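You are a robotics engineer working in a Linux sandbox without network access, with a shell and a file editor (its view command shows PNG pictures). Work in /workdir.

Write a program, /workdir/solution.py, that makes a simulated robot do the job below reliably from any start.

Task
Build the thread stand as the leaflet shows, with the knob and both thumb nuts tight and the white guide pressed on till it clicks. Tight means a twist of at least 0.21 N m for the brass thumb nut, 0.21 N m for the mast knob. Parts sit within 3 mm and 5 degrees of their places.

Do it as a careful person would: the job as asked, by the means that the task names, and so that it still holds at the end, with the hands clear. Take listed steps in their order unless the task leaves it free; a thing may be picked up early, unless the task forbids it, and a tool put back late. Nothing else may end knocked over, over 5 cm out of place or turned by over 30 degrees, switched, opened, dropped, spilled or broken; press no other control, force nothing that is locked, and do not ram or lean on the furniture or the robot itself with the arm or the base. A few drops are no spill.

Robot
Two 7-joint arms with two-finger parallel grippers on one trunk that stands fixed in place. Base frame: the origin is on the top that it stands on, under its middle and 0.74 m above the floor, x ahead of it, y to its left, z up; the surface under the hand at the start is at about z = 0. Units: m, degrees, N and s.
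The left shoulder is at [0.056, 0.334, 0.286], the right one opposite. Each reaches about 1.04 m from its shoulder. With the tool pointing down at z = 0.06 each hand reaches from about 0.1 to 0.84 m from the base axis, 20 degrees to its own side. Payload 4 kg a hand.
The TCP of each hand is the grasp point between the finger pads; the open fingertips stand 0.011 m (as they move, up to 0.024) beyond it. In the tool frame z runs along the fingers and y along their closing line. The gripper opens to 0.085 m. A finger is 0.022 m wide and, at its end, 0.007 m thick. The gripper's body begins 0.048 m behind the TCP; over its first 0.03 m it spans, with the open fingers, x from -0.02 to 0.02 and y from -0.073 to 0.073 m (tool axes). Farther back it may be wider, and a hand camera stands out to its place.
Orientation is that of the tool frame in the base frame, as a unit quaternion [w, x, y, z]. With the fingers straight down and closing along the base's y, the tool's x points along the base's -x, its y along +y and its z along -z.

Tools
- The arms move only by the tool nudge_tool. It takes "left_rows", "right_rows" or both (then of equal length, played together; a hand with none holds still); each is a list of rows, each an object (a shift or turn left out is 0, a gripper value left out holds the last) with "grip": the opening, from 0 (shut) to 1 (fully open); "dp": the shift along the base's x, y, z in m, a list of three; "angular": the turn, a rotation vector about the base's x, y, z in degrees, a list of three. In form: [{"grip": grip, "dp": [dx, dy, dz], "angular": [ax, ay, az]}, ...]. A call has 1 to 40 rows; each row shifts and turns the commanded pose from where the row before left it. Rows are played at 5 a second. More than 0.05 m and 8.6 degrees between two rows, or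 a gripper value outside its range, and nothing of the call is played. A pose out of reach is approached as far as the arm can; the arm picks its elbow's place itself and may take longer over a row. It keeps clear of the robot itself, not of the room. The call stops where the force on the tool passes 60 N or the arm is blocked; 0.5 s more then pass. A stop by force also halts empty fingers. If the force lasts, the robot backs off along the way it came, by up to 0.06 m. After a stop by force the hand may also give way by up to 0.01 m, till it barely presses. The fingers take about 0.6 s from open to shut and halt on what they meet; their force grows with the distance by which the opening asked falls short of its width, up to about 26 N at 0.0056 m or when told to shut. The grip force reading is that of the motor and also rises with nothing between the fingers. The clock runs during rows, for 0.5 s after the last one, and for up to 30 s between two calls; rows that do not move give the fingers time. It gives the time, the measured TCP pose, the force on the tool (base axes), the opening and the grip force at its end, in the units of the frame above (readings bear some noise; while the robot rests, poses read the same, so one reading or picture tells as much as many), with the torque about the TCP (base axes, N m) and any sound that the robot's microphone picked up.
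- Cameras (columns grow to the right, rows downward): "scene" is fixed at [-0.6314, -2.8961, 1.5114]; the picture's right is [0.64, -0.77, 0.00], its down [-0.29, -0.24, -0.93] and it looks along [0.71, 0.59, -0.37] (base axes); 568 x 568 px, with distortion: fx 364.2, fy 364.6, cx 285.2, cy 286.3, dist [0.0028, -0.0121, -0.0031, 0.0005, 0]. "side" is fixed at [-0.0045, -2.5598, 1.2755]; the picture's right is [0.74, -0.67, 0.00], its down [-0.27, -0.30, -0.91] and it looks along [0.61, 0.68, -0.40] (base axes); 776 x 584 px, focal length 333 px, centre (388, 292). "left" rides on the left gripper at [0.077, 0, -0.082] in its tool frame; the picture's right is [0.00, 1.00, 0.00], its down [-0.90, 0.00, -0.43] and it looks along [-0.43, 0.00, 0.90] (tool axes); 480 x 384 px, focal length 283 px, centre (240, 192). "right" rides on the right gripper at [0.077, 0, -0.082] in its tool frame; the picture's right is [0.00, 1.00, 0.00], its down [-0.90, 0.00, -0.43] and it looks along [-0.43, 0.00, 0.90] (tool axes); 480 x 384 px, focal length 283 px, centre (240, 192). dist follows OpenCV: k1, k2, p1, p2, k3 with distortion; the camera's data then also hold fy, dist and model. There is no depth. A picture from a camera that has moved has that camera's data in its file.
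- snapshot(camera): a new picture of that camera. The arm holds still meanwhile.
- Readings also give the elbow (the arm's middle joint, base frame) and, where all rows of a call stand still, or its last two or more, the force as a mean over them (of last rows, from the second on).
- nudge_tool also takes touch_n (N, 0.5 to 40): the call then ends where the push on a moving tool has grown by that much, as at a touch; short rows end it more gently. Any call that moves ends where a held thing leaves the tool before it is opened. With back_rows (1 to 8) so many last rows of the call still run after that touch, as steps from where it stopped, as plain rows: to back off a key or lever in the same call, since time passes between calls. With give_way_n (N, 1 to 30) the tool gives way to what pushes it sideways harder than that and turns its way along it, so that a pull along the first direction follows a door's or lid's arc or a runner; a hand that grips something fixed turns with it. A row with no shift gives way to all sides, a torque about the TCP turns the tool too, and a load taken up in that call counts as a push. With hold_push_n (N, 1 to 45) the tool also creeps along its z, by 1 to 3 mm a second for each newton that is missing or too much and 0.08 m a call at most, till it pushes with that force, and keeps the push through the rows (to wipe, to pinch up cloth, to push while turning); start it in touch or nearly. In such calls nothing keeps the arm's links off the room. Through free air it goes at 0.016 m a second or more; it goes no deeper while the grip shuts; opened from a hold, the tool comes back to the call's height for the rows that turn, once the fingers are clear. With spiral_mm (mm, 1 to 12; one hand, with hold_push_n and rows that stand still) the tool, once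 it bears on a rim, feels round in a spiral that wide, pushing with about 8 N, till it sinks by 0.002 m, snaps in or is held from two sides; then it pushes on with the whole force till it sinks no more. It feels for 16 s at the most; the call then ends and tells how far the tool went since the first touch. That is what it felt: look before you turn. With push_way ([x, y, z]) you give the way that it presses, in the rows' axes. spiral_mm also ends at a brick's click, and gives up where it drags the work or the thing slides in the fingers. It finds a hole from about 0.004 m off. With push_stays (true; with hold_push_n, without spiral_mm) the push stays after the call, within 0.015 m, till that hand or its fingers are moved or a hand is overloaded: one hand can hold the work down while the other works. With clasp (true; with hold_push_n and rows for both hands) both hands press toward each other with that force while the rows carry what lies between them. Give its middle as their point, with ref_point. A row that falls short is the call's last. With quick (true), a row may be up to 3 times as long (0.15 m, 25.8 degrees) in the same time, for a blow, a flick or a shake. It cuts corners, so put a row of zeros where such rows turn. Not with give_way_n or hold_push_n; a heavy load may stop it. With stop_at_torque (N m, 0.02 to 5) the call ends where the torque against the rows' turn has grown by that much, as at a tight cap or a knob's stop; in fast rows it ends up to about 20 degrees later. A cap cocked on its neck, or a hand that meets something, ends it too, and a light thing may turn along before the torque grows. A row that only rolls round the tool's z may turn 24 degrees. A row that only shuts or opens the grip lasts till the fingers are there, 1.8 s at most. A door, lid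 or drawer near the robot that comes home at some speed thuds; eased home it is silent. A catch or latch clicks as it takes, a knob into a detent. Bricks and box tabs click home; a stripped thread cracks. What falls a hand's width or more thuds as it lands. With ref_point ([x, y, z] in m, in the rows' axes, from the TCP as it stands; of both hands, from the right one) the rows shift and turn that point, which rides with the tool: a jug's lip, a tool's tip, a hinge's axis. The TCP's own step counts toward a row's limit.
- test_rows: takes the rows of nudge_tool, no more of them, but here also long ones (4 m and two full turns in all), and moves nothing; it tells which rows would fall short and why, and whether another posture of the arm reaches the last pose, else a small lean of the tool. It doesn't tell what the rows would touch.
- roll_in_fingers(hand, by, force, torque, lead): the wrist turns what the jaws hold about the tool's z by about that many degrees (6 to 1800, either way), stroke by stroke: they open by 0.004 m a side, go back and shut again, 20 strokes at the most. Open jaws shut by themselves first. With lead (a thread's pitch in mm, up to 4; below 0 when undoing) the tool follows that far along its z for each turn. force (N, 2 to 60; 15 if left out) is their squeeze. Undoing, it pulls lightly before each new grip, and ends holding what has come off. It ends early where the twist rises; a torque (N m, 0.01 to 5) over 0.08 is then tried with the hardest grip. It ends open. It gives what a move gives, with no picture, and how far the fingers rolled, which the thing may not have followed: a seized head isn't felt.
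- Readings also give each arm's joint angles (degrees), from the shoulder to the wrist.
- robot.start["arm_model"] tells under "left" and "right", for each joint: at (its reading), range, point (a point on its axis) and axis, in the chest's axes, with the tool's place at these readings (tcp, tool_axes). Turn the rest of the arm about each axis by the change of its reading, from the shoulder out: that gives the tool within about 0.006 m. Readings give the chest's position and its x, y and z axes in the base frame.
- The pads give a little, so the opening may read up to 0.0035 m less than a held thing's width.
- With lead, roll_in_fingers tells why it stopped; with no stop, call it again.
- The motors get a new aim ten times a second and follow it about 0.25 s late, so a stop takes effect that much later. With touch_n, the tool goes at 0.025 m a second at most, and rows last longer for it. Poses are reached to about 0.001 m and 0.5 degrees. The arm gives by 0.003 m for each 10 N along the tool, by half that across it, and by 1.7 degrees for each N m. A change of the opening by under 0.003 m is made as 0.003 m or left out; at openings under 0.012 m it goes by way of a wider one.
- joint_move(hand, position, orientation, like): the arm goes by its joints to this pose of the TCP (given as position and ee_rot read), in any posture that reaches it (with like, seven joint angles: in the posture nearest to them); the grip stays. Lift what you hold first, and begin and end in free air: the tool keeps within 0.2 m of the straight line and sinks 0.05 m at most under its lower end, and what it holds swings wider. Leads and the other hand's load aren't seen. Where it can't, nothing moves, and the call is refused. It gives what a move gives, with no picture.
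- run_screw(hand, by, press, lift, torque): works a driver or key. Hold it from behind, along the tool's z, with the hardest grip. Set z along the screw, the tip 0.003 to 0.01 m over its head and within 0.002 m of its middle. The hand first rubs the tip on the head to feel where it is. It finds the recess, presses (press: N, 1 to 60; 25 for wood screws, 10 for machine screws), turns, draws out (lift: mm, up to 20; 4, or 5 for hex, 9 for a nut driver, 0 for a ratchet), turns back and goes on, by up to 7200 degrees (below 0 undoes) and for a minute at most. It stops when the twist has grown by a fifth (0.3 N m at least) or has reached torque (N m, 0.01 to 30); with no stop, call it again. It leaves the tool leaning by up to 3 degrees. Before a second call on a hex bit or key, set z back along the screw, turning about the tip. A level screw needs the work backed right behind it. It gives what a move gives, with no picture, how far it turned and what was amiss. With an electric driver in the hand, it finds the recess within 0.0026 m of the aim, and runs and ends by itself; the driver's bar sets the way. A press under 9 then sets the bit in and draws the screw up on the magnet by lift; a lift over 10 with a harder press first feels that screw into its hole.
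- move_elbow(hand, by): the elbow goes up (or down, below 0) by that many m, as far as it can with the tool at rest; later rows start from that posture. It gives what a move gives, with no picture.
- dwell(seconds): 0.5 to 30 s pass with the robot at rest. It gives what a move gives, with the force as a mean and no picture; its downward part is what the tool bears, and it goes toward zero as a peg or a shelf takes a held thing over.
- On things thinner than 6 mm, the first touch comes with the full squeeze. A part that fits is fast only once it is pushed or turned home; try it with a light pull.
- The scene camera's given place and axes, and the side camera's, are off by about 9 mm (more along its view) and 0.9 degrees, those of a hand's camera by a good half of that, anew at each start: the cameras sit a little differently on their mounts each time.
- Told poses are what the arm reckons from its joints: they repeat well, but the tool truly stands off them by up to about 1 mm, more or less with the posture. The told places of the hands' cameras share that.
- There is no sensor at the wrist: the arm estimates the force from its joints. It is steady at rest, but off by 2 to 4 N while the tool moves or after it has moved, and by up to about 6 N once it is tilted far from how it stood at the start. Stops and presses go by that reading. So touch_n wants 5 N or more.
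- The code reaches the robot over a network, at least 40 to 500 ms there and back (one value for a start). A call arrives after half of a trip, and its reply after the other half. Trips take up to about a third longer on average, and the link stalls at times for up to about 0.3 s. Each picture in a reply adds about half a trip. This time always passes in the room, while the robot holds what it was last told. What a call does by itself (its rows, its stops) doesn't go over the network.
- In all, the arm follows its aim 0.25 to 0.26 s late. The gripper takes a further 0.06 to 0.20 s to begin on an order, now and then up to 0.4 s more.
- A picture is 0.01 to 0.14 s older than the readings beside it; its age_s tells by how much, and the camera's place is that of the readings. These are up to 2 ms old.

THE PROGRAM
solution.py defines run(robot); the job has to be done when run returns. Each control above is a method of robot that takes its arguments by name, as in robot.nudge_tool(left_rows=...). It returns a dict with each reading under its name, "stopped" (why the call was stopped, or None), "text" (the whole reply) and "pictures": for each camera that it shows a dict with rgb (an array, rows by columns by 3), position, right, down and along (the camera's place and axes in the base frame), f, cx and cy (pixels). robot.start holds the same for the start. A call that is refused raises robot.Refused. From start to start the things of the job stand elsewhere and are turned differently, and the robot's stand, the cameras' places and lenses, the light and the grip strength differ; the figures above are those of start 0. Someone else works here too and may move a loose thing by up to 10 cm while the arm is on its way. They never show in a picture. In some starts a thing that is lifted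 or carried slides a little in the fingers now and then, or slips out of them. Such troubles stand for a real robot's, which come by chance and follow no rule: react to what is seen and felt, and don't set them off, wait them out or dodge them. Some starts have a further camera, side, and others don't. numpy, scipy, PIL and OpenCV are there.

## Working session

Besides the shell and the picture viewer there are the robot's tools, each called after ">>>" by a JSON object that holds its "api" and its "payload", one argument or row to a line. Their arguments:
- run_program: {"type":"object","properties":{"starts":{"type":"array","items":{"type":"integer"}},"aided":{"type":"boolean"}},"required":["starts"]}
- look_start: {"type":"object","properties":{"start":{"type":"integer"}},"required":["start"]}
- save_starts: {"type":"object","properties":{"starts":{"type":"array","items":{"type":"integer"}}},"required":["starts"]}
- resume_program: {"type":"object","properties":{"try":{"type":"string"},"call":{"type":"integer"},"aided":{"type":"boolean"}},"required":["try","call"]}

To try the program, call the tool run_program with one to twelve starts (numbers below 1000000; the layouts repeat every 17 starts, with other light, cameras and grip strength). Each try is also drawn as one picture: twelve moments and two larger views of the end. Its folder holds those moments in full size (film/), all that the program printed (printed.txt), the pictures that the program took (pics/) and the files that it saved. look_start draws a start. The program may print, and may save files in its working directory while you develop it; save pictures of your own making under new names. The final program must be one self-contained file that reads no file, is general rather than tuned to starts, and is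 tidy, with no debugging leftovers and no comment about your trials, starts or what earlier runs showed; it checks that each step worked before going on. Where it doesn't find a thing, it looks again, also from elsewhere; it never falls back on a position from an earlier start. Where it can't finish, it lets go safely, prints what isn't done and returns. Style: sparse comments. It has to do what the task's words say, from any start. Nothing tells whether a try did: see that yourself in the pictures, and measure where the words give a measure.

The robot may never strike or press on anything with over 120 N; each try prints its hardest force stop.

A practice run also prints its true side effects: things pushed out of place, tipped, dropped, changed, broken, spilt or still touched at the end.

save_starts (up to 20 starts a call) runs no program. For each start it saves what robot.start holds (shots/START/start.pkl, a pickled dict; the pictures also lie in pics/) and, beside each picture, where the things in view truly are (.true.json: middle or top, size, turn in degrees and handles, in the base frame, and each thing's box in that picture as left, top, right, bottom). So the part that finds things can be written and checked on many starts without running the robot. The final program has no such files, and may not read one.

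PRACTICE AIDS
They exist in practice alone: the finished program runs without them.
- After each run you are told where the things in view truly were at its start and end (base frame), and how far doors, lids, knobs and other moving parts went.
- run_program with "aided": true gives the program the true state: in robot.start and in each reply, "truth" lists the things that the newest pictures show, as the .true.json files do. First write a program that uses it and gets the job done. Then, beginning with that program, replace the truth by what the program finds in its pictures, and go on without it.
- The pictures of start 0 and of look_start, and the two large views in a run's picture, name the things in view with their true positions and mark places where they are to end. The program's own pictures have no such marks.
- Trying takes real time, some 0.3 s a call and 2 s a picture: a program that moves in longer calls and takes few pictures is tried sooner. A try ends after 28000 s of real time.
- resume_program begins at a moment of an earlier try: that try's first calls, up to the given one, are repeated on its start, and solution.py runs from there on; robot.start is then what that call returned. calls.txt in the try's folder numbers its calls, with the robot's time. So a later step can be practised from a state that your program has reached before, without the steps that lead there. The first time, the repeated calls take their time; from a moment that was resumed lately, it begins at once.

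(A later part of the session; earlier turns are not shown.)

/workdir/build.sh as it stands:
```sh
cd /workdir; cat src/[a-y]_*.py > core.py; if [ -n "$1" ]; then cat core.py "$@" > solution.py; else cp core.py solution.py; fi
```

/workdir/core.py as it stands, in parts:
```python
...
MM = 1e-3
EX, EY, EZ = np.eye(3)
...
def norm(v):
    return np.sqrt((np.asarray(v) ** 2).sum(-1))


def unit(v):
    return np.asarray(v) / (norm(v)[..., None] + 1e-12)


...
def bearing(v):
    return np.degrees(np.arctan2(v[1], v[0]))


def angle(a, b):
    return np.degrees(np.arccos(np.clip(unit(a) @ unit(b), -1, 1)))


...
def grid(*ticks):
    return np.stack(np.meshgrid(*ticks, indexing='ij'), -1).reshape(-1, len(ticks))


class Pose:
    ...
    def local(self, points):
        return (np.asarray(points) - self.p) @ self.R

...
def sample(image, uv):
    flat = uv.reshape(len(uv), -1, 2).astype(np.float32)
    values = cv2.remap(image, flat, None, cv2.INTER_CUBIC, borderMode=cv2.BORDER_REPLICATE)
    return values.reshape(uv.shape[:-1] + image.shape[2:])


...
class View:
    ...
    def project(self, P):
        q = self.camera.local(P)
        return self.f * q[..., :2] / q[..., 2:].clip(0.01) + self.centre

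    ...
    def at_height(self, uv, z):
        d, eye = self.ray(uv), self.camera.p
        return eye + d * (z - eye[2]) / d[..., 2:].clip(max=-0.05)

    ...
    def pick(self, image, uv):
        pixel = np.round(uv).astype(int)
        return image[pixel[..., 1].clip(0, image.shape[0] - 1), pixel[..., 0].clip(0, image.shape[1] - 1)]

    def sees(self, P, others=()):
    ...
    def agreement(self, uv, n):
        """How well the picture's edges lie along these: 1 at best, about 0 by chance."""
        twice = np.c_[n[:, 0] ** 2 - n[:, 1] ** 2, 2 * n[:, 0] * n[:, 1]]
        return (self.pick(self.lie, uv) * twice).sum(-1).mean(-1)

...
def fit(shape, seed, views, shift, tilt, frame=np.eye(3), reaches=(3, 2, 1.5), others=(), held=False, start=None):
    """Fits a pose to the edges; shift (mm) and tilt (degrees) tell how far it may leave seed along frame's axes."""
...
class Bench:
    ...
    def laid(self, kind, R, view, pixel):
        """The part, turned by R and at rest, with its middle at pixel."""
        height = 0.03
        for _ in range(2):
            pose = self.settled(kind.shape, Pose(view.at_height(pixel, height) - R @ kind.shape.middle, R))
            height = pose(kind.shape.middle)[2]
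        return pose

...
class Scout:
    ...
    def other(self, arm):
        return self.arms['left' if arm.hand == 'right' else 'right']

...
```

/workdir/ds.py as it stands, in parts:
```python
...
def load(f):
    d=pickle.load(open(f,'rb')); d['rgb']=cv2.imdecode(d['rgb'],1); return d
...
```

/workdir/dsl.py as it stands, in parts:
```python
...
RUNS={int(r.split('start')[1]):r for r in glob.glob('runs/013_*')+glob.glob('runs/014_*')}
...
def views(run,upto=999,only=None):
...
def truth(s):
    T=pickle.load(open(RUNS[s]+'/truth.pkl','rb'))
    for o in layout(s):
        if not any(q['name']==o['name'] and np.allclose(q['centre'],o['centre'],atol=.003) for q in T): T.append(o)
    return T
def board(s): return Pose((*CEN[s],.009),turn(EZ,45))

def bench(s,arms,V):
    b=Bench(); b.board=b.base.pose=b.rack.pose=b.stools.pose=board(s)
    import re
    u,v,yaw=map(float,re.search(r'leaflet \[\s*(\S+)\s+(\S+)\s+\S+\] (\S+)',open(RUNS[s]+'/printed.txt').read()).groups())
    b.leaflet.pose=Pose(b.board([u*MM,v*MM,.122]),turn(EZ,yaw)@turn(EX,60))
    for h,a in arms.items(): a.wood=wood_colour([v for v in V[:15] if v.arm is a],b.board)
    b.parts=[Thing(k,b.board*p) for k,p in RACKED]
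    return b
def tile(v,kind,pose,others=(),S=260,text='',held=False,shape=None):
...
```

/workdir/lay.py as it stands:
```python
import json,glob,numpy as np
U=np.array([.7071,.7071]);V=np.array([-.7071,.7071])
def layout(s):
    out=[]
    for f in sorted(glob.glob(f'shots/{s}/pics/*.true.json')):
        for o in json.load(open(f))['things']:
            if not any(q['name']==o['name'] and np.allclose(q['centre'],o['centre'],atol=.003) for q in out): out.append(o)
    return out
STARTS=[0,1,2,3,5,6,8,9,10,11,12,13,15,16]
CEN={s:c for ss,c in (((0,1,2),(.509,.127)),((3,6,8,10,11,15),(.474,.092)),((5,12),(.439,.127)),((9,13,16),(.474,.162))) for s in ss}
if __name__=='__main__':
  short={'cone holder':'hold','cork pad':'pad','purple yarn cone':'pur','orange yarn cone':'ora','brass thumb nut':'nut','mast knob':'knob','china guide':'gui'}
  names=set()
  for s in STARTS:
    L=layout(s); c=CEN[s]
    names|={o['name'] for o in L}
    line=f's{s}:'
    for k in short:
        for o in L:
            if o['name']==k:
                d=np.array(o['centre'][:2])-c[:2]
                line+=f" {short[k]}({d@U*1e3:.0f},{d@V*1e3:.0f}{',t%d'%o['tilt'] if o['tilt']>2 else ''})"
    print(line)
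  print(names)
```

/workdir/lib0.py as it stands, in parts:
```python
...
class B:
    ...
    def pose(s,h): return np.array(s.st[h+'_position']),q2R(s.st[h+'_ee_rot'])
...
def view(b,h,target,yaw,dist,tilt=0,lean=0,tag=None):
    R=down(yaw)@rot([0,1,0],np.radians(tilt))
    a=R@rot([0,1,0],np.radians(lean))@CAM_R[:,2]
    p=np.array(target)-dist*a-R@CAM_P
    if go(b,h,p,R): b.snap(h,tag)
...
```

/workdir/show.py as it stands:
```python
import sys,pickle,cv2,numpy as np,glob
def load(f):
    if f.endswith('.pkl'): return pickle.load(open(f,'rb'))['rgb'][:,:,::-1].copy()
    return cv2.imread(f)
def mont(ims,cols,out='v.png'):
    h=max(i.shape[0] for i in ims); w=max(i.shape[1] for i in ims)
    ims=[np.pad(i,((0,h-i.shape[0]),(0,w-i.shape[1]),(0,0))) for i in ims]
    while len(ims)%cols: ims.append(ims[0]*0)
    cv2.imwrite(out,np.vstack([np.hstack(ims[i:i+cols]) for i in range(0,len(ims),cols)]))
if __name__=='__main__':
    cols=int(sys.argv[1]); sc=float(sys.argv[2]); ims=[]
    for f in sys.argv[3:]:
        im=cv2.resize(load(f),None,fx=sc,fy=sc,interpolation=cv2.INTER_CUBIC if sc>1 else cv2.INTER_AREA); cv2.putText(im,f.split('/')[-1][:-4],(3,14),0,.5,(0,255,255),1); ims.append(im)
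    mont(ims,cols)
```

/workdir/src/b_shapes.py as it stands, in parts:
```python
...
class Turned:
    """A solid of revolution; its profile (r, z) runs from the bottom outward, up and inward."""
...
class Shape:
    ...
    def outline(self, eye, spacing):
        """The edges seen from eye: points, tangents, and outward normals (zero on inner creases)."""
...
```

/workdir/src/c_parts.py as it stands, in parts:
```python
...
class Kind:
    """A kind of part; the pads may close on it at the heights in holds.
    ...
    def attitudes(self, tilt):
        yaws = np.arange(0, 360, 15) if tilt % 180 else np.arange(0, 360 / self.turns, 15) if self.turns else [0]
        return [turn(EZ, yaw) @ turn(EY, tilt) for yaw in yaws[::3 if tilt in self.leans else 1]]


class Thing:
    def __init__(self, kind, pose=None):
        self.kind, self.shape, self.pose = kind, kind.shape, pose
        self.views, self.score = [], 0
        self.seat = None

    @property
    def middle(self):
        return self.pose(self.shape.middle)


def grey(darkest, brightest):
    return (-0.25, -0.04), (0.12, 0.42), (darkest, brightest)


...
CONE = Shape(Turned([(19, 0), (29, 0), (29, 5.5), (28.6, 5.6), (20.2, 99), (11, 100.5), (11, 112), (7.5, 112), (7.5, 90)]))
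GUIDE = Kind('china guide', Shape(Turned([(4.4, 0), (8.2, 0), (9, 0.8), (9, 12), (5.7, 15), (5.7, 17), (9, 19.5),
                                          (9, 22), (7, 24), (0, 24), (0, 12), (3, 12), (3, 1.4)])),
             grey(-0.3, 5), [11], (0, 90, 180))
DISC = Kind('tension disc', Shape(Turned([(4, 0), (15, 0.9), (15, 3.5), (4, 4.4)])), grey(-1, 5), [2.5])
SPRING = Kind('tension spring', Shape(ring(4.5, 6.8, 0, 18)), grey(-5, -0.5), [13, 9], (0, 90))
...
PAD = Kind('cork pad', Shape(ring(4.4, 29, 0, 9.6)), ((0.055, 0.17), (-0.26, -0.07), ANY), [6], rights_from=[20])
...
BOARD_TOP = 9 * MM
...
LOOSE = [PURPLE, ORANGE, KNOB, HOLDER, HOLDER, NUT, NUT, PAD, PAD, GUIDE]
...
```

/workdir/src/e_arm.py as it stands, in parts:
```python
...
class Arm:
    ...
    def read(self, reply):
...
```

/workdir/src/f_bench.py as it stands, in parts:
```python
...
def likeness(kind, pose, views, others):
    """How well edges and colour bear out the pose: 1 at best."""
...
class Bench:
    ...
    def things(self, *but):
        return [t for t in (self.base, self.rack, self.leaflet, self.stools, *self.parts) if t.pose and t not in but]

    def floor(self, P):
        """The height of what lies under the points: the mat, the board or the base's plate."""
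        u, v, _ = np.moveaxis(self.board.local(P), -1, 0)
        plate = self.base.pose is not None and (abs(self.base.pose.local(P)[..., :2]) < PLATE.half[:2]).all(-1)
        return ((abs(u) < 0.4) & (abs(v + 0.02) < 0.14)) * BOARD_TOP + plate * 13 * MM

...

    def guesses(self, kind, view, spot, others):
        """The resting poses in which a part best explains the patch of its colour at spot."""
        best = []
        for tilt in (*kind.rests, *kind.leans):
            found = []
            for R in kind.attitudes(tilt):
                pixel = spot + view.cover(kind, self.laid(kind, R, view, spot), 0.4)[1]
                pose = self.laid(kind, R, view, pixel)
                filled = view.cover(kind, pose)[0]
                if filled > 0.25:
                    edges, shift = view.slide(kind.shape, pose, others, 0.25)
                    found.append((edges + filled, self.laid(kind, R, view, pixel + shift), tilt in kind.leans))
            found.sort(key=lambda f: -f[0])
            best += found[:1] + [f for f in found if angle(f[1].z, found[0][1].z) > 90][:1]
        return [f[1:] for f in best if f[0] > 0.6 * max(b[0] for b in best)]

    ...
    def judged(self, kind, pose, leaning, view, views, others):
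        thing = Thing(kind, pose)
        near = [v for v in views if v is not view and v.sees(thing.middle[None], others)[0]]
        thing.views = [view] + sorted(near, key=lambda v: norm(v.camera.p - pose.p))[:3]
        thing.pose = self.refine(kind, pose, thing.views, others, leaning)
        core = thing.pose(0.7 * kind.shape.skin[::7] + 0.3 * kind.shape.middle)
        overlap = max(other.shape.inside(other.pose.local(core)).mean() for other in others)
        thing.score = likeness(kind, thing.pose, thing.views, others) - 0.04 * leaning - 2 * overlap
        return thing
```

```bash
cd /workdir && ls runs/002_start0/pics; cat runs/002_start0/printed.txt | head -20; ls shots | head -30; python3 -c "
import json
d=json.load(open('shots/0/pics/000_scene.true.json')) if __import__('os').path.exists('shots/0/pics/000_scene.true.json') else None
print(json.dumps(d)[:2500] if d else None)"; ls shots/0 shots/0/pics
```

```text
000_left.json
000_left.png
000_right.json
000_right.png
000_scene.json
000_scene.png
000_side.json
000_side.png
004_right.json
004_right.png
006_right.json
006_right.png
008_right.json
008_right.png
010_right.json
010_right.png
013_right.json
013_right.png
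[{'name': 'cone holder', 'centre': [0.194, -0.181, 0.027], 'size': [0.037, 0.035, 0.054], 'yaw': -156.0, 'tilt': 0, 'foot_top_z': [0.0, 0.054]}, {'name': 'cork pad', 'centre': [0.433, -0.107, 0.014], 'size': [0.058, 0.058, 0.01], 'yaw': 45.0, 'tilt': 0, 'foot_top_z': [0.009, 0.019]}, {'name': 'tension disc', 'centre': [0.422, -0.005, 0.021], 'size': [0.03, 0.029, 0.004], 'yaw': 45.0, 'tilt': 0, 'foot_top_z': [0.019, 0.024]}, {'name': 'tension disc', 'centre': [0.378, -0.049, 0.021], 'size': [0.03, 0.029, 0.004], 'yaw': 45.0, 'tilt': 0, 'foot_top_z': [0.019, 0.024]}, {'name': 'purple yarn cone', 'centre': [0.228, -0.095, 0.065], 'size': [0.058, 0.058, 0.112], 'yaw': -38.0, 'tilt': 0, 'foot_top_z': [0.009, 0.121]}, {'name': 'tension spring', 'centre': [0.337, -0.09, 0.028], 'size': [0.014, 0.014, 0.018], 'yaw': 45.0, 'tilt': 0, 'foot_top_z': [0.019, 0.037]}, {'name': 'cork pad', 'centre': [0.809, 0.401, 0.013], 'size': [0.058, 0.058, 0.01], 'yaw': 61.0, 'tilt': 17, 'foot_top_z': [-0.002, 0.028]}, {'name': 'tension disc', 'centre': [0.641, 0.214, 0.021], 'size': [0.03, 0.029, 0.004], 'yaw': 45.0, 'tilt': 0, 'foot_top_z': [0.019, 0.024]}, {'name': 'cone holder', 'centre': [0.725, 0.427, 0.036], 'size': [0.037, 0.035, 0.054], 'yaw': -26.0, 'tilt': 0, 'foot_top_z': [0.009, 0.063]}, {'name': 'tension disc', 'centre': [0.685, 0.258, 0.021], 'size': [0.03, 0.029, 0.004], 'yaw': 45.0, 'tilt': 0, 'foot_top_z': [0.019, 0.024]}, {'name': 'tension spring', 'centre': [0.726, 0.299, 0.028], 'size': [0.014, 0.014, 0.018], 'yaw': 45.0, 'tilt': 0, 'foot_top_z': [0.019, 0.037]}, {'name': 'green mast', 'centre': [0.343, -0.194, 0.075], 'size': [0.018, 0.018, 0.13], 'yaw': 45.0, 'tilt': 0, 'foot_top_z': [0.01, 0.14]}, {'name': 'orange yarn cone', 'centre': [0.706, 0.033, 0.056], 'size': [0.058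, 0.058, 0.112], 'yaw': -78.0, 'tilt': 0, 'foot_top_z': [0.0, 0.112]}, {'name': 'silver mast', 'centre': [0.831, 0.293, 0.079], 'size': [0.018, 0.018, 0.138], 'yaw': 45.0, 'tilt': 0, 'foot_top_z': [0.01, 0.148]}, {'name': 'guide arm', 'centre': [0.595, 0.041, 0.022], 'size': [0.154, 0.022, 0.01], 'yaw': 45.0, 'tilt': 0, 'foot_top_z': [0.017, 0.027]}, {'name': 'china guide', 'centre': [0.358, 0.01, 0.018], 'size': [0.018, 0.018, 0.024], 'yaw': 122.0, 'tilt': 90, 'foot_top_z': [0.009, 0.027]}]
t: 2.0
left_position: [0.5775, 0.507, 0.4076]
left_ee_rot: [0.004, 0.0, 1.0, -0.001]
left_force: [1.3, -0.2, -0.8]
left_wrist_torque: [0.08, 0.36, -0.09]
left_gripper_width: 0.0851
left_finger_force: 0.0
left_joint angles: [-38.1, 49.3, -83.3, 37.0, 58.3, 117.4, 175.5]
left_elbow: [0.3009, 0.533, 0.5651]
left hand out of reach, approached as far as the arm can: row 7 (row 7: joint 6, 7 at its end (1 is at the shoulder); short by 0.011 m and 0.0 degrees)
right_position: [0.4571, -0.049, 0.2557]
right_ee_rot: [0.0, 0.0, 1.0, 0.0]
right_force: [0.0, 0.1, 0.2]
right_wrist_torque: [-0.02, 0.0, -0.03]
right_gripper_width: 0.0851
right_finger_force: 0.0
right_joint angles: [22.4, 28.1, -20.4, 81.0, 9.9, 72.7, 136.5]
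right_elbow: [0.244, -0.2611, 0.658]
left joints allow a turn about the tool's z of: [0.0, -360.0]
0
1
10
11
12
13
15
16
2
3
5
6
8
9
{"time_s": 0.0, "things": [{"name": "cone holder", "centre": [0.194, -0.181, 0.027], "size": [0.037, 0.035, 0.054], "yaw": -156.0, "tilt": 0, "foot_top_z": [0.0, 0.054], "box": [61, 342, 67, 350]}, {"name": "cork pad", "centre": [0.433, -0.107, 0.014], "size": [0.058, 0.058, 0.01], "yaw": 45.0, "tilt": 0, "foot_top_z": [0.009, 0.019], "box": [87, 330, 95, 335]}, {"name": "tension disc", "centre": [0.422, -0.005, 0.021], "size": [0.03, 0.029, 0.004], "yaw": 45.0, "tilt": 0, "foot_top_z": [0.019, 0.024]}, {"name": "tension disc", "centre": [0.378, -0.049, 0.021], "size": [0.03, 0.029, 0.004], "yaw": 45.0, "tilt": 0, "foot_top_z": [0.019, 0.024]}, {"name": "purple yarn cone", "centre": [0.228, -0.095, 0.065], "size": [0.058, 0.058, 0.112], "yaw": -38.0, "tilt": 0, "foot_top_z": [0.009, 0.121], "box": [59, 329, 68, 343]}, {"name": "tension spring", "centre": [0.337, -0.09, 0.028], "size": [0.014, 0.014, 0.018], "yaw": 45.0, "tilt": 0, "foot_top_z": [0.019, 0.037]}, {"name": "cork pad", "centre": [0.809, 0.401, 0.013], "size": [0.058, 0.058, 0.01], "yaw": 61.0, "tilt": 17, "foot_top_z": [-0.002, 0.028]}, {"name": "tension disc", "centre": [0.641, 0.214, 0.021], "size": [0.03, 0.029, 0.004], "yaw": 45.0, "tilt": 0, "foot_top_z": [0.019, 0.024]}, {"name": "cone holder", "centre": [0.725, 0.427, 0.036], "size": [0.037, 0.035, 0.054], "yaw": -26.0, "tilt": 0, "foot_top_z": [0.009, 0.063], "box": [94, 297, 99, 303]}, {"name": "tension disc", "centre": [0.685, 0.258, 0.021], "size": [0.03, 0.029, 0.004], "yaw": 45.0, "tilt": 0, "foot_top_z": [0.019, 0.024]}, {"name": "tension spring", "centre": [0.726, 0.299, 0.028], "size": [0.014, 0.014, 0.018], "yaw":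 45.0, "tilt": 0, "foot_top_z": [0.019, 0.037]}, {"name": "green mast", "centre": [0.343, -0.194, 0.075], "size": [0.018, 0.018, 0.13], "yaw": 45.0, "tilt": 0, "foot_top_z": [0.01, 0.14], "box": [81, 325, 86, 339]}, {"name": "orange yarn cone", "centre": [0.706, 0.033, 0.056], "size": [0.058, 0.058, 0.112], "yaw": -78.0, "tilt": 0, "foot_top_z": [0.0, 0.112], "box": [112, 305, 119, 318]}, {"name": "silver mast", "centre": [0.831, 0.293, 0.079], "size": [0.018, 0.018, 0.138], "yaw": 45.0, "tilt": 0, "foot_top_z": [0.01, 0.148], "box": [111, 289, 115, 302]}, {"name": "guide arm", "centre": [0.595, 0.041, 0.022], "size": [0.154, 0.022, 0.01], "yaw": 45.0, "tilt": 0, "foot_top_z": [0.017, 0.027], "box": [98, 314, 107, 323]}, {"name": "china guide", "centre": [0.358, 0.01, 0.018], "size": [0.018, 0.018, 0.024], "yaw": 122.
shots/0:
pics
start.pkl

shots/0/pics:
000_left.json
000_left.png
000_left.true.json
000_right.json
000_right.png
000_right.true.json
000_scene.json
000_scene.png
000_scene.true.json
000_side.json
000_side.png
000_side.true.json
```

```bash
cd /workdir && python3 - <<'E'
from PIL import Image
import glob
fs=sorted(glob.glob('runs/002_start0/pics/0[01][3468]_right.png'))+['runs/002_start0/pics/010_right.png']
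print(fs)
ims=[Image.open(f) for f in fs[:6]]
W=Image.new('RGB',(480*3,384*2))
for i,im in enumerate(ims): W.paste(im,(480*(i%3),384*(i//3)))
W.save('v.png')
E
```

```text
['runs/002_start0/pics/004_right.png', 'runs/002_start0/pics/006_right.png', 'runs/002_start0/pics/008_right.png', 'runs/002_start0/pics/013_right.png', 'runs/002_start0/pics/010_right.png']
```

View /workdir/v.png

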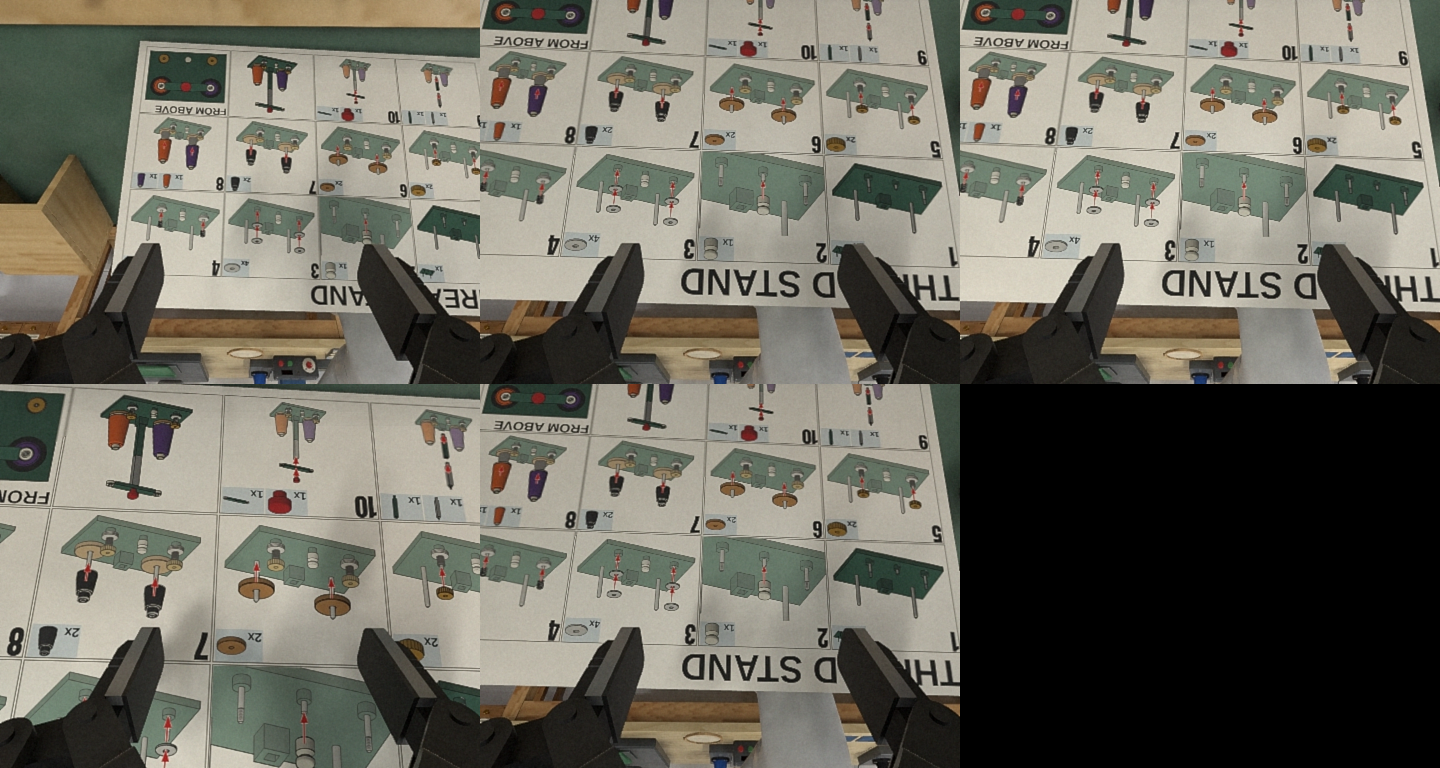

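```bash
cd /workdir && export OMP_NUM_THREADS=1 && cat > t22.py <<'E'
from dsl import *
out=[]
for s in sorted(RUNS):
    arms,V=views(RUNS[s],15); b=bench(s,arms,V); L=b.leaflet.pose
    xs=np.linspace(-.21,.21,420); ys=np.linspace(0.0,-.151,151)
    P=L(np.stack([*np.meshgrid(xs,ys),np.zeros((151,420))],-1))
    best=np.zeros((151,420,3),np.uint8); q=np.zeros((151,420))
    for v in V:
        uv=v.project(P); ok=v.pick(v.free,uv)>0
        d=v.camera.p-P; w=ok*(unit(d)@L.z).clip(0)/norm(d)**2*(v.camera.local(P)[...,2]>0)
        im=cv2.remap(v.rgb[:,:,::-1].copy(),uv.astype(np.float32),None,cv2.INTER_CUBIC)
        m=w>q; best[m]=im[m]; q[m]=w[m]
    cv2.putText(best,str(s),(3,13),0,.5,(0,255,255),1); out.append(best)
while len(out)%3: out.append(0*out[0])
cv2.imwrite('v.png',np.vstack([np.hstack(out[i:i+3]) for i in range(0,len(out),3)]))
E
python3 t22.py
```

```text
(no output)
```

View /workdir/v.png

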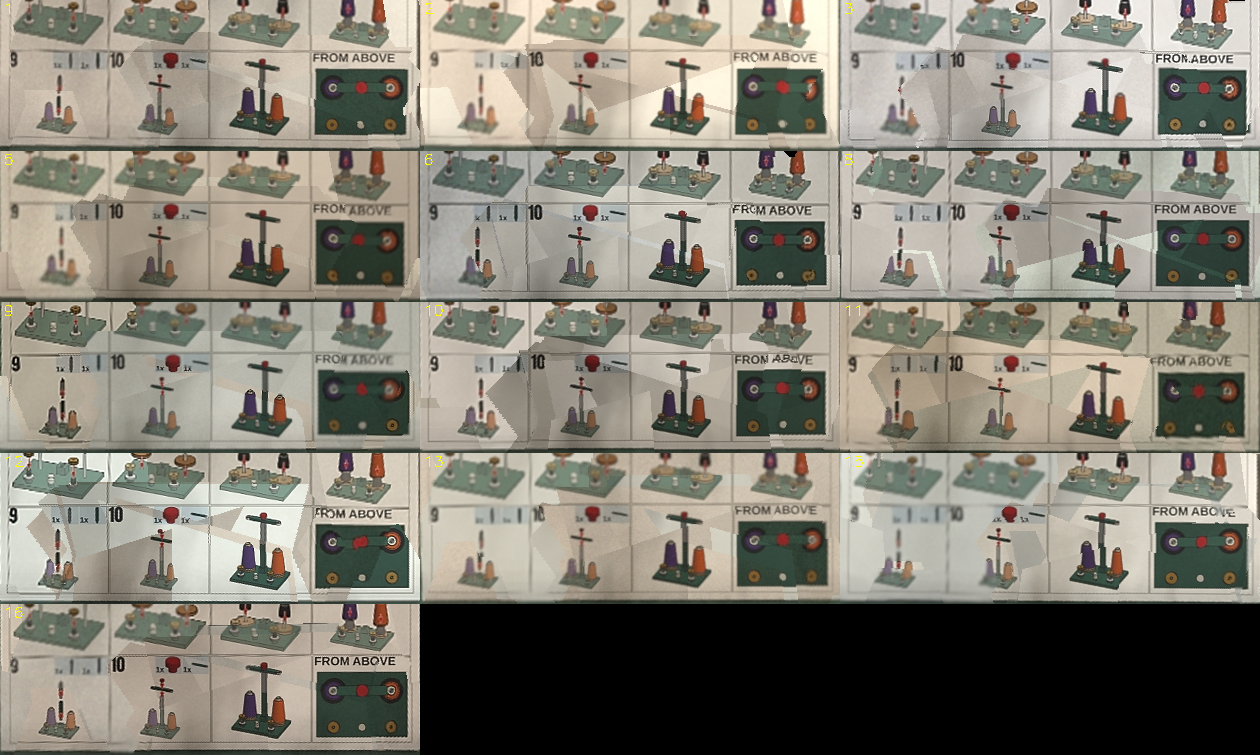

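```bash
cd /workdir && export OMP_NUM_THREADS=1
python3 - <<'E'
import re
p='src/c_parts.py'; s=open(p).read()
s=s.replace('''class Thing:
    def __init__(self, kind, pose=None):
        self.kind, self.shape, self.pose = kind, kind.shape, pose
        self.views, self.score = [], 0
        self.seat = None
''','''class Thing:
    """Something on the bench. It has no pose while it is lost, and a seat once it is built in."""

    def __init__(self, kind, pose=None, leaning=False, racked=False):
        self.kind, self.shape, self.pose, self.leaning, self.racked = kind, kind.shape, pose, leaning, racked
        self.views, self.score, self.seat = [], 0, None

    def become(self, other):
        vars(self).update(vars(other))
''')
open(p,'w').write(s)
p='src/f_bench.py'; s=open(p).read()
s=s.replace("        thing = Thing(kind, pose)\n","        thing = Thing(kind, pose, leaning)\n")
s+='''
    def examine(self, thing, view):
        """The ways in which a part may lie, given a near view of its place; the likeliest first."""
        kind, others = thing.kind, self.things(thing)
        guesses = [(thing.pose, thing.leaning)] + self.guesses(kind, view, view.project(thing.middle), others)
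        fits = [self.judged(kind, *guess, view, [], others) for guess in guesses]
        if norm((max(fits, key=lambda f: f.score).middle - thing.middle)[:2]) < 5 * MM:
            fits = [self.judged(kind, f.pose, f.leaning, view, thing.views, others) for f in fits]
        return sorted(fits, key=lambda f: -f.score)
'''
open(p,'w').write(s)
E
sh build.sh && cat > t23.py <<'E'
from dsl import *
import time
tiles=[]
for s in map(int,sys.argv[1:]):
    T=truth(s); arms,V=views(RUNS[s]); b=bench(s,arms,V); line=f's{s}'; t0=time.time()
    kinds={k.name:k for k in LOOSE}
    for n,p,R in pickle.load(open(f'found{s}.pkl','rb'))[0]:
        if n in kinds:
            th=Thing(kinds[n],Pose(p,R)); t=angle(th.pose.z,EZ); th.leaning=min(abs(t-r) for r in th.kind.rests)>3
            th.views=sorted([v for v in V[:15] if v.sees(th.middle[None])[0]],key=lambda v:norm(v.camera.p-p))[:4]; b.parts.append(th)
    for v in V[15:]:
        c=[t for t in b.parts if t.kind.name==v.tag]
        if not c: continue
        aim=v.at_height(v.centre-[0,52],.02)
        th=min(c,key=lambda t:norm((t.middle-aim)[:2])); k=th.kind; n=k.name.split()[-1 if k.shape is not CONE else 0][:3]
        if th.racked or k not in LOOSE:
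            o=b.things(th); p=fit(k.shape,th.pose,[v],(2,2,.3),(1,1,3),others=o); line+=f' {n}:{likeness(k,p,[v],o):.2f}({norm(p(k.shape.middle)-th.middle)/MM:.1f})'; continue
        F=b.examine(th,v); f=F[0]; rival=max([g.score for g in F if angle(g.pose.z,f.pose.z)>7],default=0)
        tr=[o for o in T if o['name']==k.name]; o=min(tr,key=lambda o:norm(f.middle[:2]-o['centre'][:2]))
        d=norm(f.middle[:2]-o['centre'][:2])*1e3; t_=angle(f.pose.z,EZ)
        line+=f' {n}:{f.score:.2f}'+(f'/{rival:.2f}' if rival>f.score-.08 else '')+(f"(t{t_:.0f}/{o['tilt']} d{d:.1f})" if d>2 or abs(t_-o['tilt'])>2.5 else '')
        if k is GUIDE: tiles.append(tile(v,k,f.pose,S=200,text=f's{s}'))
    print(line,f'{time.time()-t0:.0f}s',flush=True)
pickle.dump(tiles,open(f'tiles{sys.argv[1]}.pkl','wb'))
E
(python3 t23.py 1 2 3 5 6 8 9 > o1.txt 2>&1 &) ; python3 t23.py 10 11 12 13 15 16 > o2.txt 2>&1; sleep 12; cat o1.txt o2.txt
```

```text
s1 ora:0.78 mas:0.48(1.6) pad:0.94 nut:0.87/0.83 hol:0.66 dis:0.78(0.5) kno:0.88 gui:0.65 dis:0.83(0.5) pur:0.84 mas:0.79(0.4) nut:0.83/0.79 hol:0.65 pad:0.91 3s
s2 hol:0.72 ora:0.79 mas:0.45(1.3) pad:0.84 nut:0.95 dis:0.84(0.7) kno:0.84/0.77 gui:0.62/0.58 arm:0.90(0.7) hol:0.78 nut:0.89 pad:0.85 mas:0.74(0.6) pur:0.74 3s
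s3 hol:0.84 mas:0.58(1.5) ora:0.78 nut:0.91 spr:0.74(1.0) pad:0.84 dis:0.85(0.7) kno:0.90 arm:0.86(0.8) gui:0.61/0.55 pad:0.78 pur:0.80 nut:0.86 mas:0.65(0.7) hol:0.72 3s
s5 pad:0.89(t7/10 d0.7) mas:0.68(1.0) nut:0.89 hol:0.64 dis:0.87(1.2) ora:0.39 dis:0.84(0.9) kno:0.86 gui:0.57 dis:0.76(1.7) dis:0.75(1.6) pad:0.78 nut:0.78 mas:0.62(1.0) pur:0.76 3s
s6 hol:0.70 mas:0.57(1.7) ora:0.77 dis:0.84(0.6) kno:0.87 pad:0.94 arm:0.86(0.9) gui:0.65/0.59(t13/88 d4.0) dis:0.78(0.2) dis:0.81(0.3) pad:0.82 spr:0.67(0.6) pur:0.82 mas:0.75(0.2) hol:0.71 2s
s8 ora:0.72 mas:0.49(2.1) spr:0.64(0.9) hol:0.75 pad:0.78 dis:0.79(1.3) kno:0.85/0.77 nut:0.88/0.83 arm:0.81(1.1) gui:0.57 pad:0.89 spr:0.62(1.4) nut:0.88 mas:0.66(1.1) hol:0.79 pur:0.79 3s
s9 mas:0.42(0.7) ora:0.77 hol:0.85 pad:0.95 kno:0.85/0.82 gui:0.62 hol:0.74 nut:0.86 mas:0.70(1.3) pur:0.83 pad:0.94 3s
s10 mas:0.55(1.3) nut:0.92 ora:0.79 pad:0.94 kno:0.91 hol:0.68 arm:0.88(1.8) gui:0.58 pad:0.87 hol:0.81 spr:0.63(0.8) pur:0.84 mas:0.79(0.4) nut:0.89 3s
s11 hol:0.67 ora:0.27/0.25(t14/0 d13.2) mas:0.56(0.2) nut:0.83 kno:0.87(t3/0 d0.2) dis:0.81(0.3) pad:0.93 gui:0.63/0.62(t14/88 d4.4) dis:0.83(1.3) hol:0.75 mas:0.77(1.3) nut:0.85 pad:0.87/0.83(t3/14 d0.5) pur:0.61(t12/10 d2.6) 3s
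s12 pad:0.89 hol:0.75 mas:0.57(1.2) ora:0.78 spr:0.76(1.5) dis:0.82(1.4) kno:0.86 dis:0.85(1.6) arm:0.86(0.9) gui:0.59/0.52 nut:0.92 dis:0.90(1.6) pur:0.85 nut:0.88 mas:0.75(1.0) hol:0.68 3s
s13 pad:0.84/0.83 ora:0.73 mas:0.46(0.8) nut:0.83 spr:0.60(0.8) hol:0.72 kno:0.86 gui:0.55/0.54(t13/90 d5.0) pad:0.83 hol:0.77 mas:0.77(0.3) nut:0.88/0.86 pur:0.80 3s
s15 nut:0.81(t43/40 d0.9) mas:0.50(0.6) spr:0.71(1.2) hol:0.87 ora:0.79 dis:0.84(0.9) kno:0.88 pad:0.95 gui:0.62 pad:0.82 hol:0.84 nut:0.87 mas:0.77(1.5) pur:0.77 3s
s16 mas:0.50(1.7) ora:0.77 hol:0.81 kno:0.85 gui:0.60/0.55 pad:0.93 dis:0.84(1.4) pad:0.87 nut:0.80 mas:0.68(0.9) hol:0.66 pur:0.76 3s
```

```bash
cd /workdir && python3 - <<'E'
import pickle,cv2,numpy as np
T=pickle.load(open('tiles1.pkl','rb'))+pickle.load(open('tiles10.pkl','rb'))
while len(T)%7: T.append(0*T[0])
cv2.imwrite('v.png',np.vstack([np.hstack(T[i:i+7]) for i in range(0,len(T),7)]))
E
```

```text
(no output)
```

View /workdir/v.png

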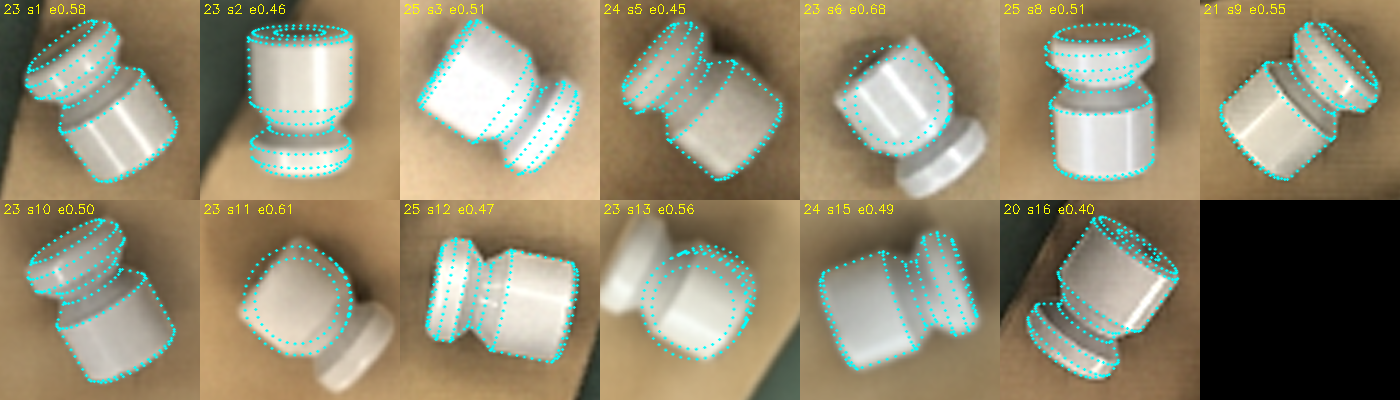

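```bash
cd /workdir && export OMP_NUM_THREADS=1 && cat > t24.py <<'E'
from dsl import *
import time
data=[]
for s in sorted(RUNS):
    T=truth(s); fs=sorted(glob.glob(RUNS[s]+'/v[0-9]*.pkl')); n=[k+1 for k,f in enumerate(fs) if pickle.load(open(f,'rb'))['tag']=='china guide']
    arms,V=views(RUNS[s],only=list(range(1,16))+n); b=bench(s,arms,V); v=V[-1]
    o=[o for o in T if o['name']=='china guide'][0]; c=np.array(o['centre'])
    F=[b.judged(GUIDE,b.laid(GUIDE,R,v,v.project(c)),False,v,[],b.things()) for R in GUIDE.attitudes(90)]
    f=max(F,key=lambda f:f.score); data.append((v,f.pose)); print(s,round(f.score,2),round(bearing(f.pose.z)),o['yaw'],o['tilt'],np.round((f.middle-c)/MM,1))
def shape(x):
    r,c0,z1,rw,z2,z3,z4,z5,rt,L,rh=x
    return Shape(Turned([(4.4,0),(r-c0,0),(r,c0),(r,z1),(rw,z2),(rw,z3),(rh,z4),(rh,z5),(rt,L),(0,L),(0,12),(3,12),(3,1.4)]))
def score(x):
    sh=shape(x); t=0
    for v,p in data:
        q=fit(sh,p,[v],(2,2,.3),(.5,.5,5),reaches=(1.5,1.5)); _,uv,n,_=v.outline(sh,q)
        tw=np.c_[n[:,0]**2-n[:,1]**2,2*n[:,0]*n[:,1]]; g=sample(v.image,uv+.5*n)-sample(v.image,uv-.5*n)
        t+=v.agreement(uv,n)+.02*norm(g).mean()
    return t/len(data)
x=np.array([9,.8,12,5.7,15,17,19.5,22,7,24,9.]); best=score(x); print(best)
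for step in(.8,.8,.4,.4,.2):
    for k in range(len(x)):
        for d in(step,-step):
            y=x.copy(); y[k]+=d
            if y[1]<.1 or y[5]-y[4]<.1 or y[7]-y[6]<.1: continue
            sc=score(y)
            if sc>best: best,x=sc,y; break
    print(round(best,3),x.round(1),flush=True)
sh=shape(x)
T=[tile(v,GUIDE,fit(sh,p,[v],(2,2,.3),(.5,.5,5),reaches=(1.5,1.5)),S=200,shape=sh) for v,p in data]; T.append(0*T[0])
cv2.imwrite('v.png',np.vstack([np.hstack(T[i:i+7]) for i in range(0,len(T),7)]))
E
python3 t24.py
```

```text
1 0.67 93 97.0 90 [-0.7 -0.9  0. ]
2 0.57 -103 160.0 88 [0.1 0.2 0.6]
3 0.64 -65 -64.0 90 [ 0.1  0.  -0.1]
5 0.59 -176 158.0 90 [0.3 1.2 0.5]
6 0.62 -83 -177.0 88 [ 0.5 -0.2  0.1]
8 0.65 75 171.0 88 [-0.4 -1.5 -0.2]
9 0.68 75 74.0 90 [-0.8  0.3 -0.7]
10 0.62 150 150.0 90 [ 0.3  0.6 -0.1]
11 0.61 -9 -105.0 88 [ 0.2 -0.5  0.5]
12 0.61 -42 -46.0 90 [-0.   0.3 -0.3]
13 0.57 136 171.0 90 [0.1 0.4 0.1]
15 0.62 35 39.0 90 [ 0.2 -1.5  0.5]
16 0.58 -140 -141.0 90 [-0.2  0.6  0.3]
0.8987302694608309
1.166 [ 8.2  0.8 11.2  6.5 15.  16.2 19.5 22.8  7.  24.   9. ]
1.317 [ 9.   0.8 11.2  6.5 15.  16.2 19.5 23.6  7.8 24.   9. ]
1.337 [ 9.   0.4 11.6  6.5 15.4 16.2 19.5 23.6  8.2 24.   9. ]
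1.337 [ 9.   0.4 11.6  6.5 15.4 16.2 19.5 23.6  8.2 24.   9. ]
1.338 [ 9.   0.6 11.6  6.5 15.2 16.2 19.5 23.6  8.  24.   8.8]
```

View /workdir/v.png

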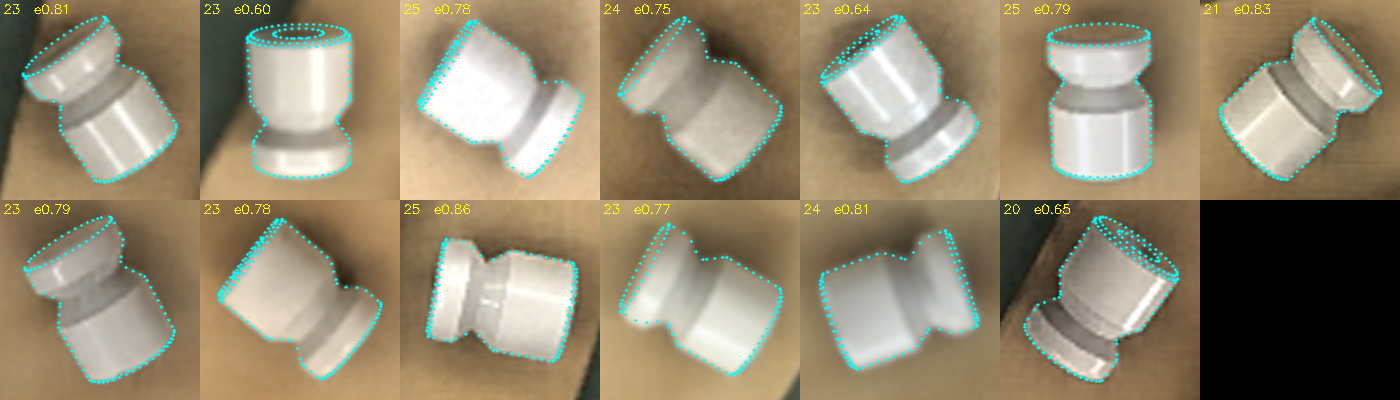

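```bash
cd /workdir && export OMP_NUM_THREADS=1 && python3 - <<'E'
p='src/c_parts.py'; s=open(p).read()
a=s.index("GUIDE = Kind("); b=s.index("DISC = Kind")
s=s[:a]+'''GUIDE = Kind('china guide', Shape(Turned([(3.8, 0), (9, 0), (9, 11.6), (6.4, 15.2), (6.4, 16.2), (9, 19.5), (9, 23.9),
                                          (0, 23.9), (0, 12), (3, 12)])), grey(-0.3, 5), [11], (0, 90, 180))
'''+s[b:]
open(p,'w').write(s)
p='src/f_bench.py'; s=open(p).read()
s=s.replace('''        best = []
        for tilt in (*kind.rests, *kind.leans):
''','''        best = []
        propped = self.propped(view.at_height(spot, BOARD_TOP + kind.shape.middle[2]), kind.shape.radius + 6 * MM, others)
        for tilt in (*kind.rests, *kind.leans * propped):
''')
s=s.replace('''    def guesses(self''','''    def propped(self, point, radius, others):
        """Whether a step or another thing is near enough for a part to lean on."""
        step = np.ptp(self.floor(point + radius * grid((-1, 0, 1), (-1, 0, 1), [0]) @ self.board.R.T)) > 0
        return bool(step or any(norm(other.pose(other.shape.skin[::3]) - point).min() < radius for other in others))

    def guesses(self''')
open(p,'w').write(s)
E
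sh build.sh; cat > t25.py <<'E'
from dsl import *
s=11; T=truth(s); arms,V=views(RUNS[s]); b=bench(s,arms,V); tiles=[]
o=[o for o in T if o['name']=='cork pad' and o['tilt']>5][0]; print(o, b.board.local(o['centre'])); c=np.array(o['centre'])
W=sorted([v for v in V if v.sees(c[None])[0]],key=lambda v:norm(v.camera.p-c)); v=W[0]
old=[w for w in W if w.number<=15]
F=[b.judged(PAD,*g,v,old,b.things()) for g in b.guesses(PAD,v,v.project(c),b.things())]
for f in F:
    print(round(f.score,2),f.leaning,round(angle(f.pose.z,EZ)),round(bearing(f.pose.z)),np.round((f.middle-c)/MM,1)); tiles.append(np.hstack([tile(w,PAD,f.pose,S=220) for w in f.views]))
cv2.imwrite('v.png',np.vstack(tiles))
E
python3 t25.py
```

```text
{'name': 'cork pad', 'centre': [0.282, -0.296, 0.012], 'size': [0.058, 0.058, 0.01], 'yaw': -137.0, 'tilt': 14, 'foot_top_z': [0.0, 0.024]} [-0.41012193 -0.13859293  0.003     ]
0.88 False 2 -130 [ 0.1 -0.5 -0.7]
0.83 True 15 -145 [-0.5 -0.7  2.8]
```

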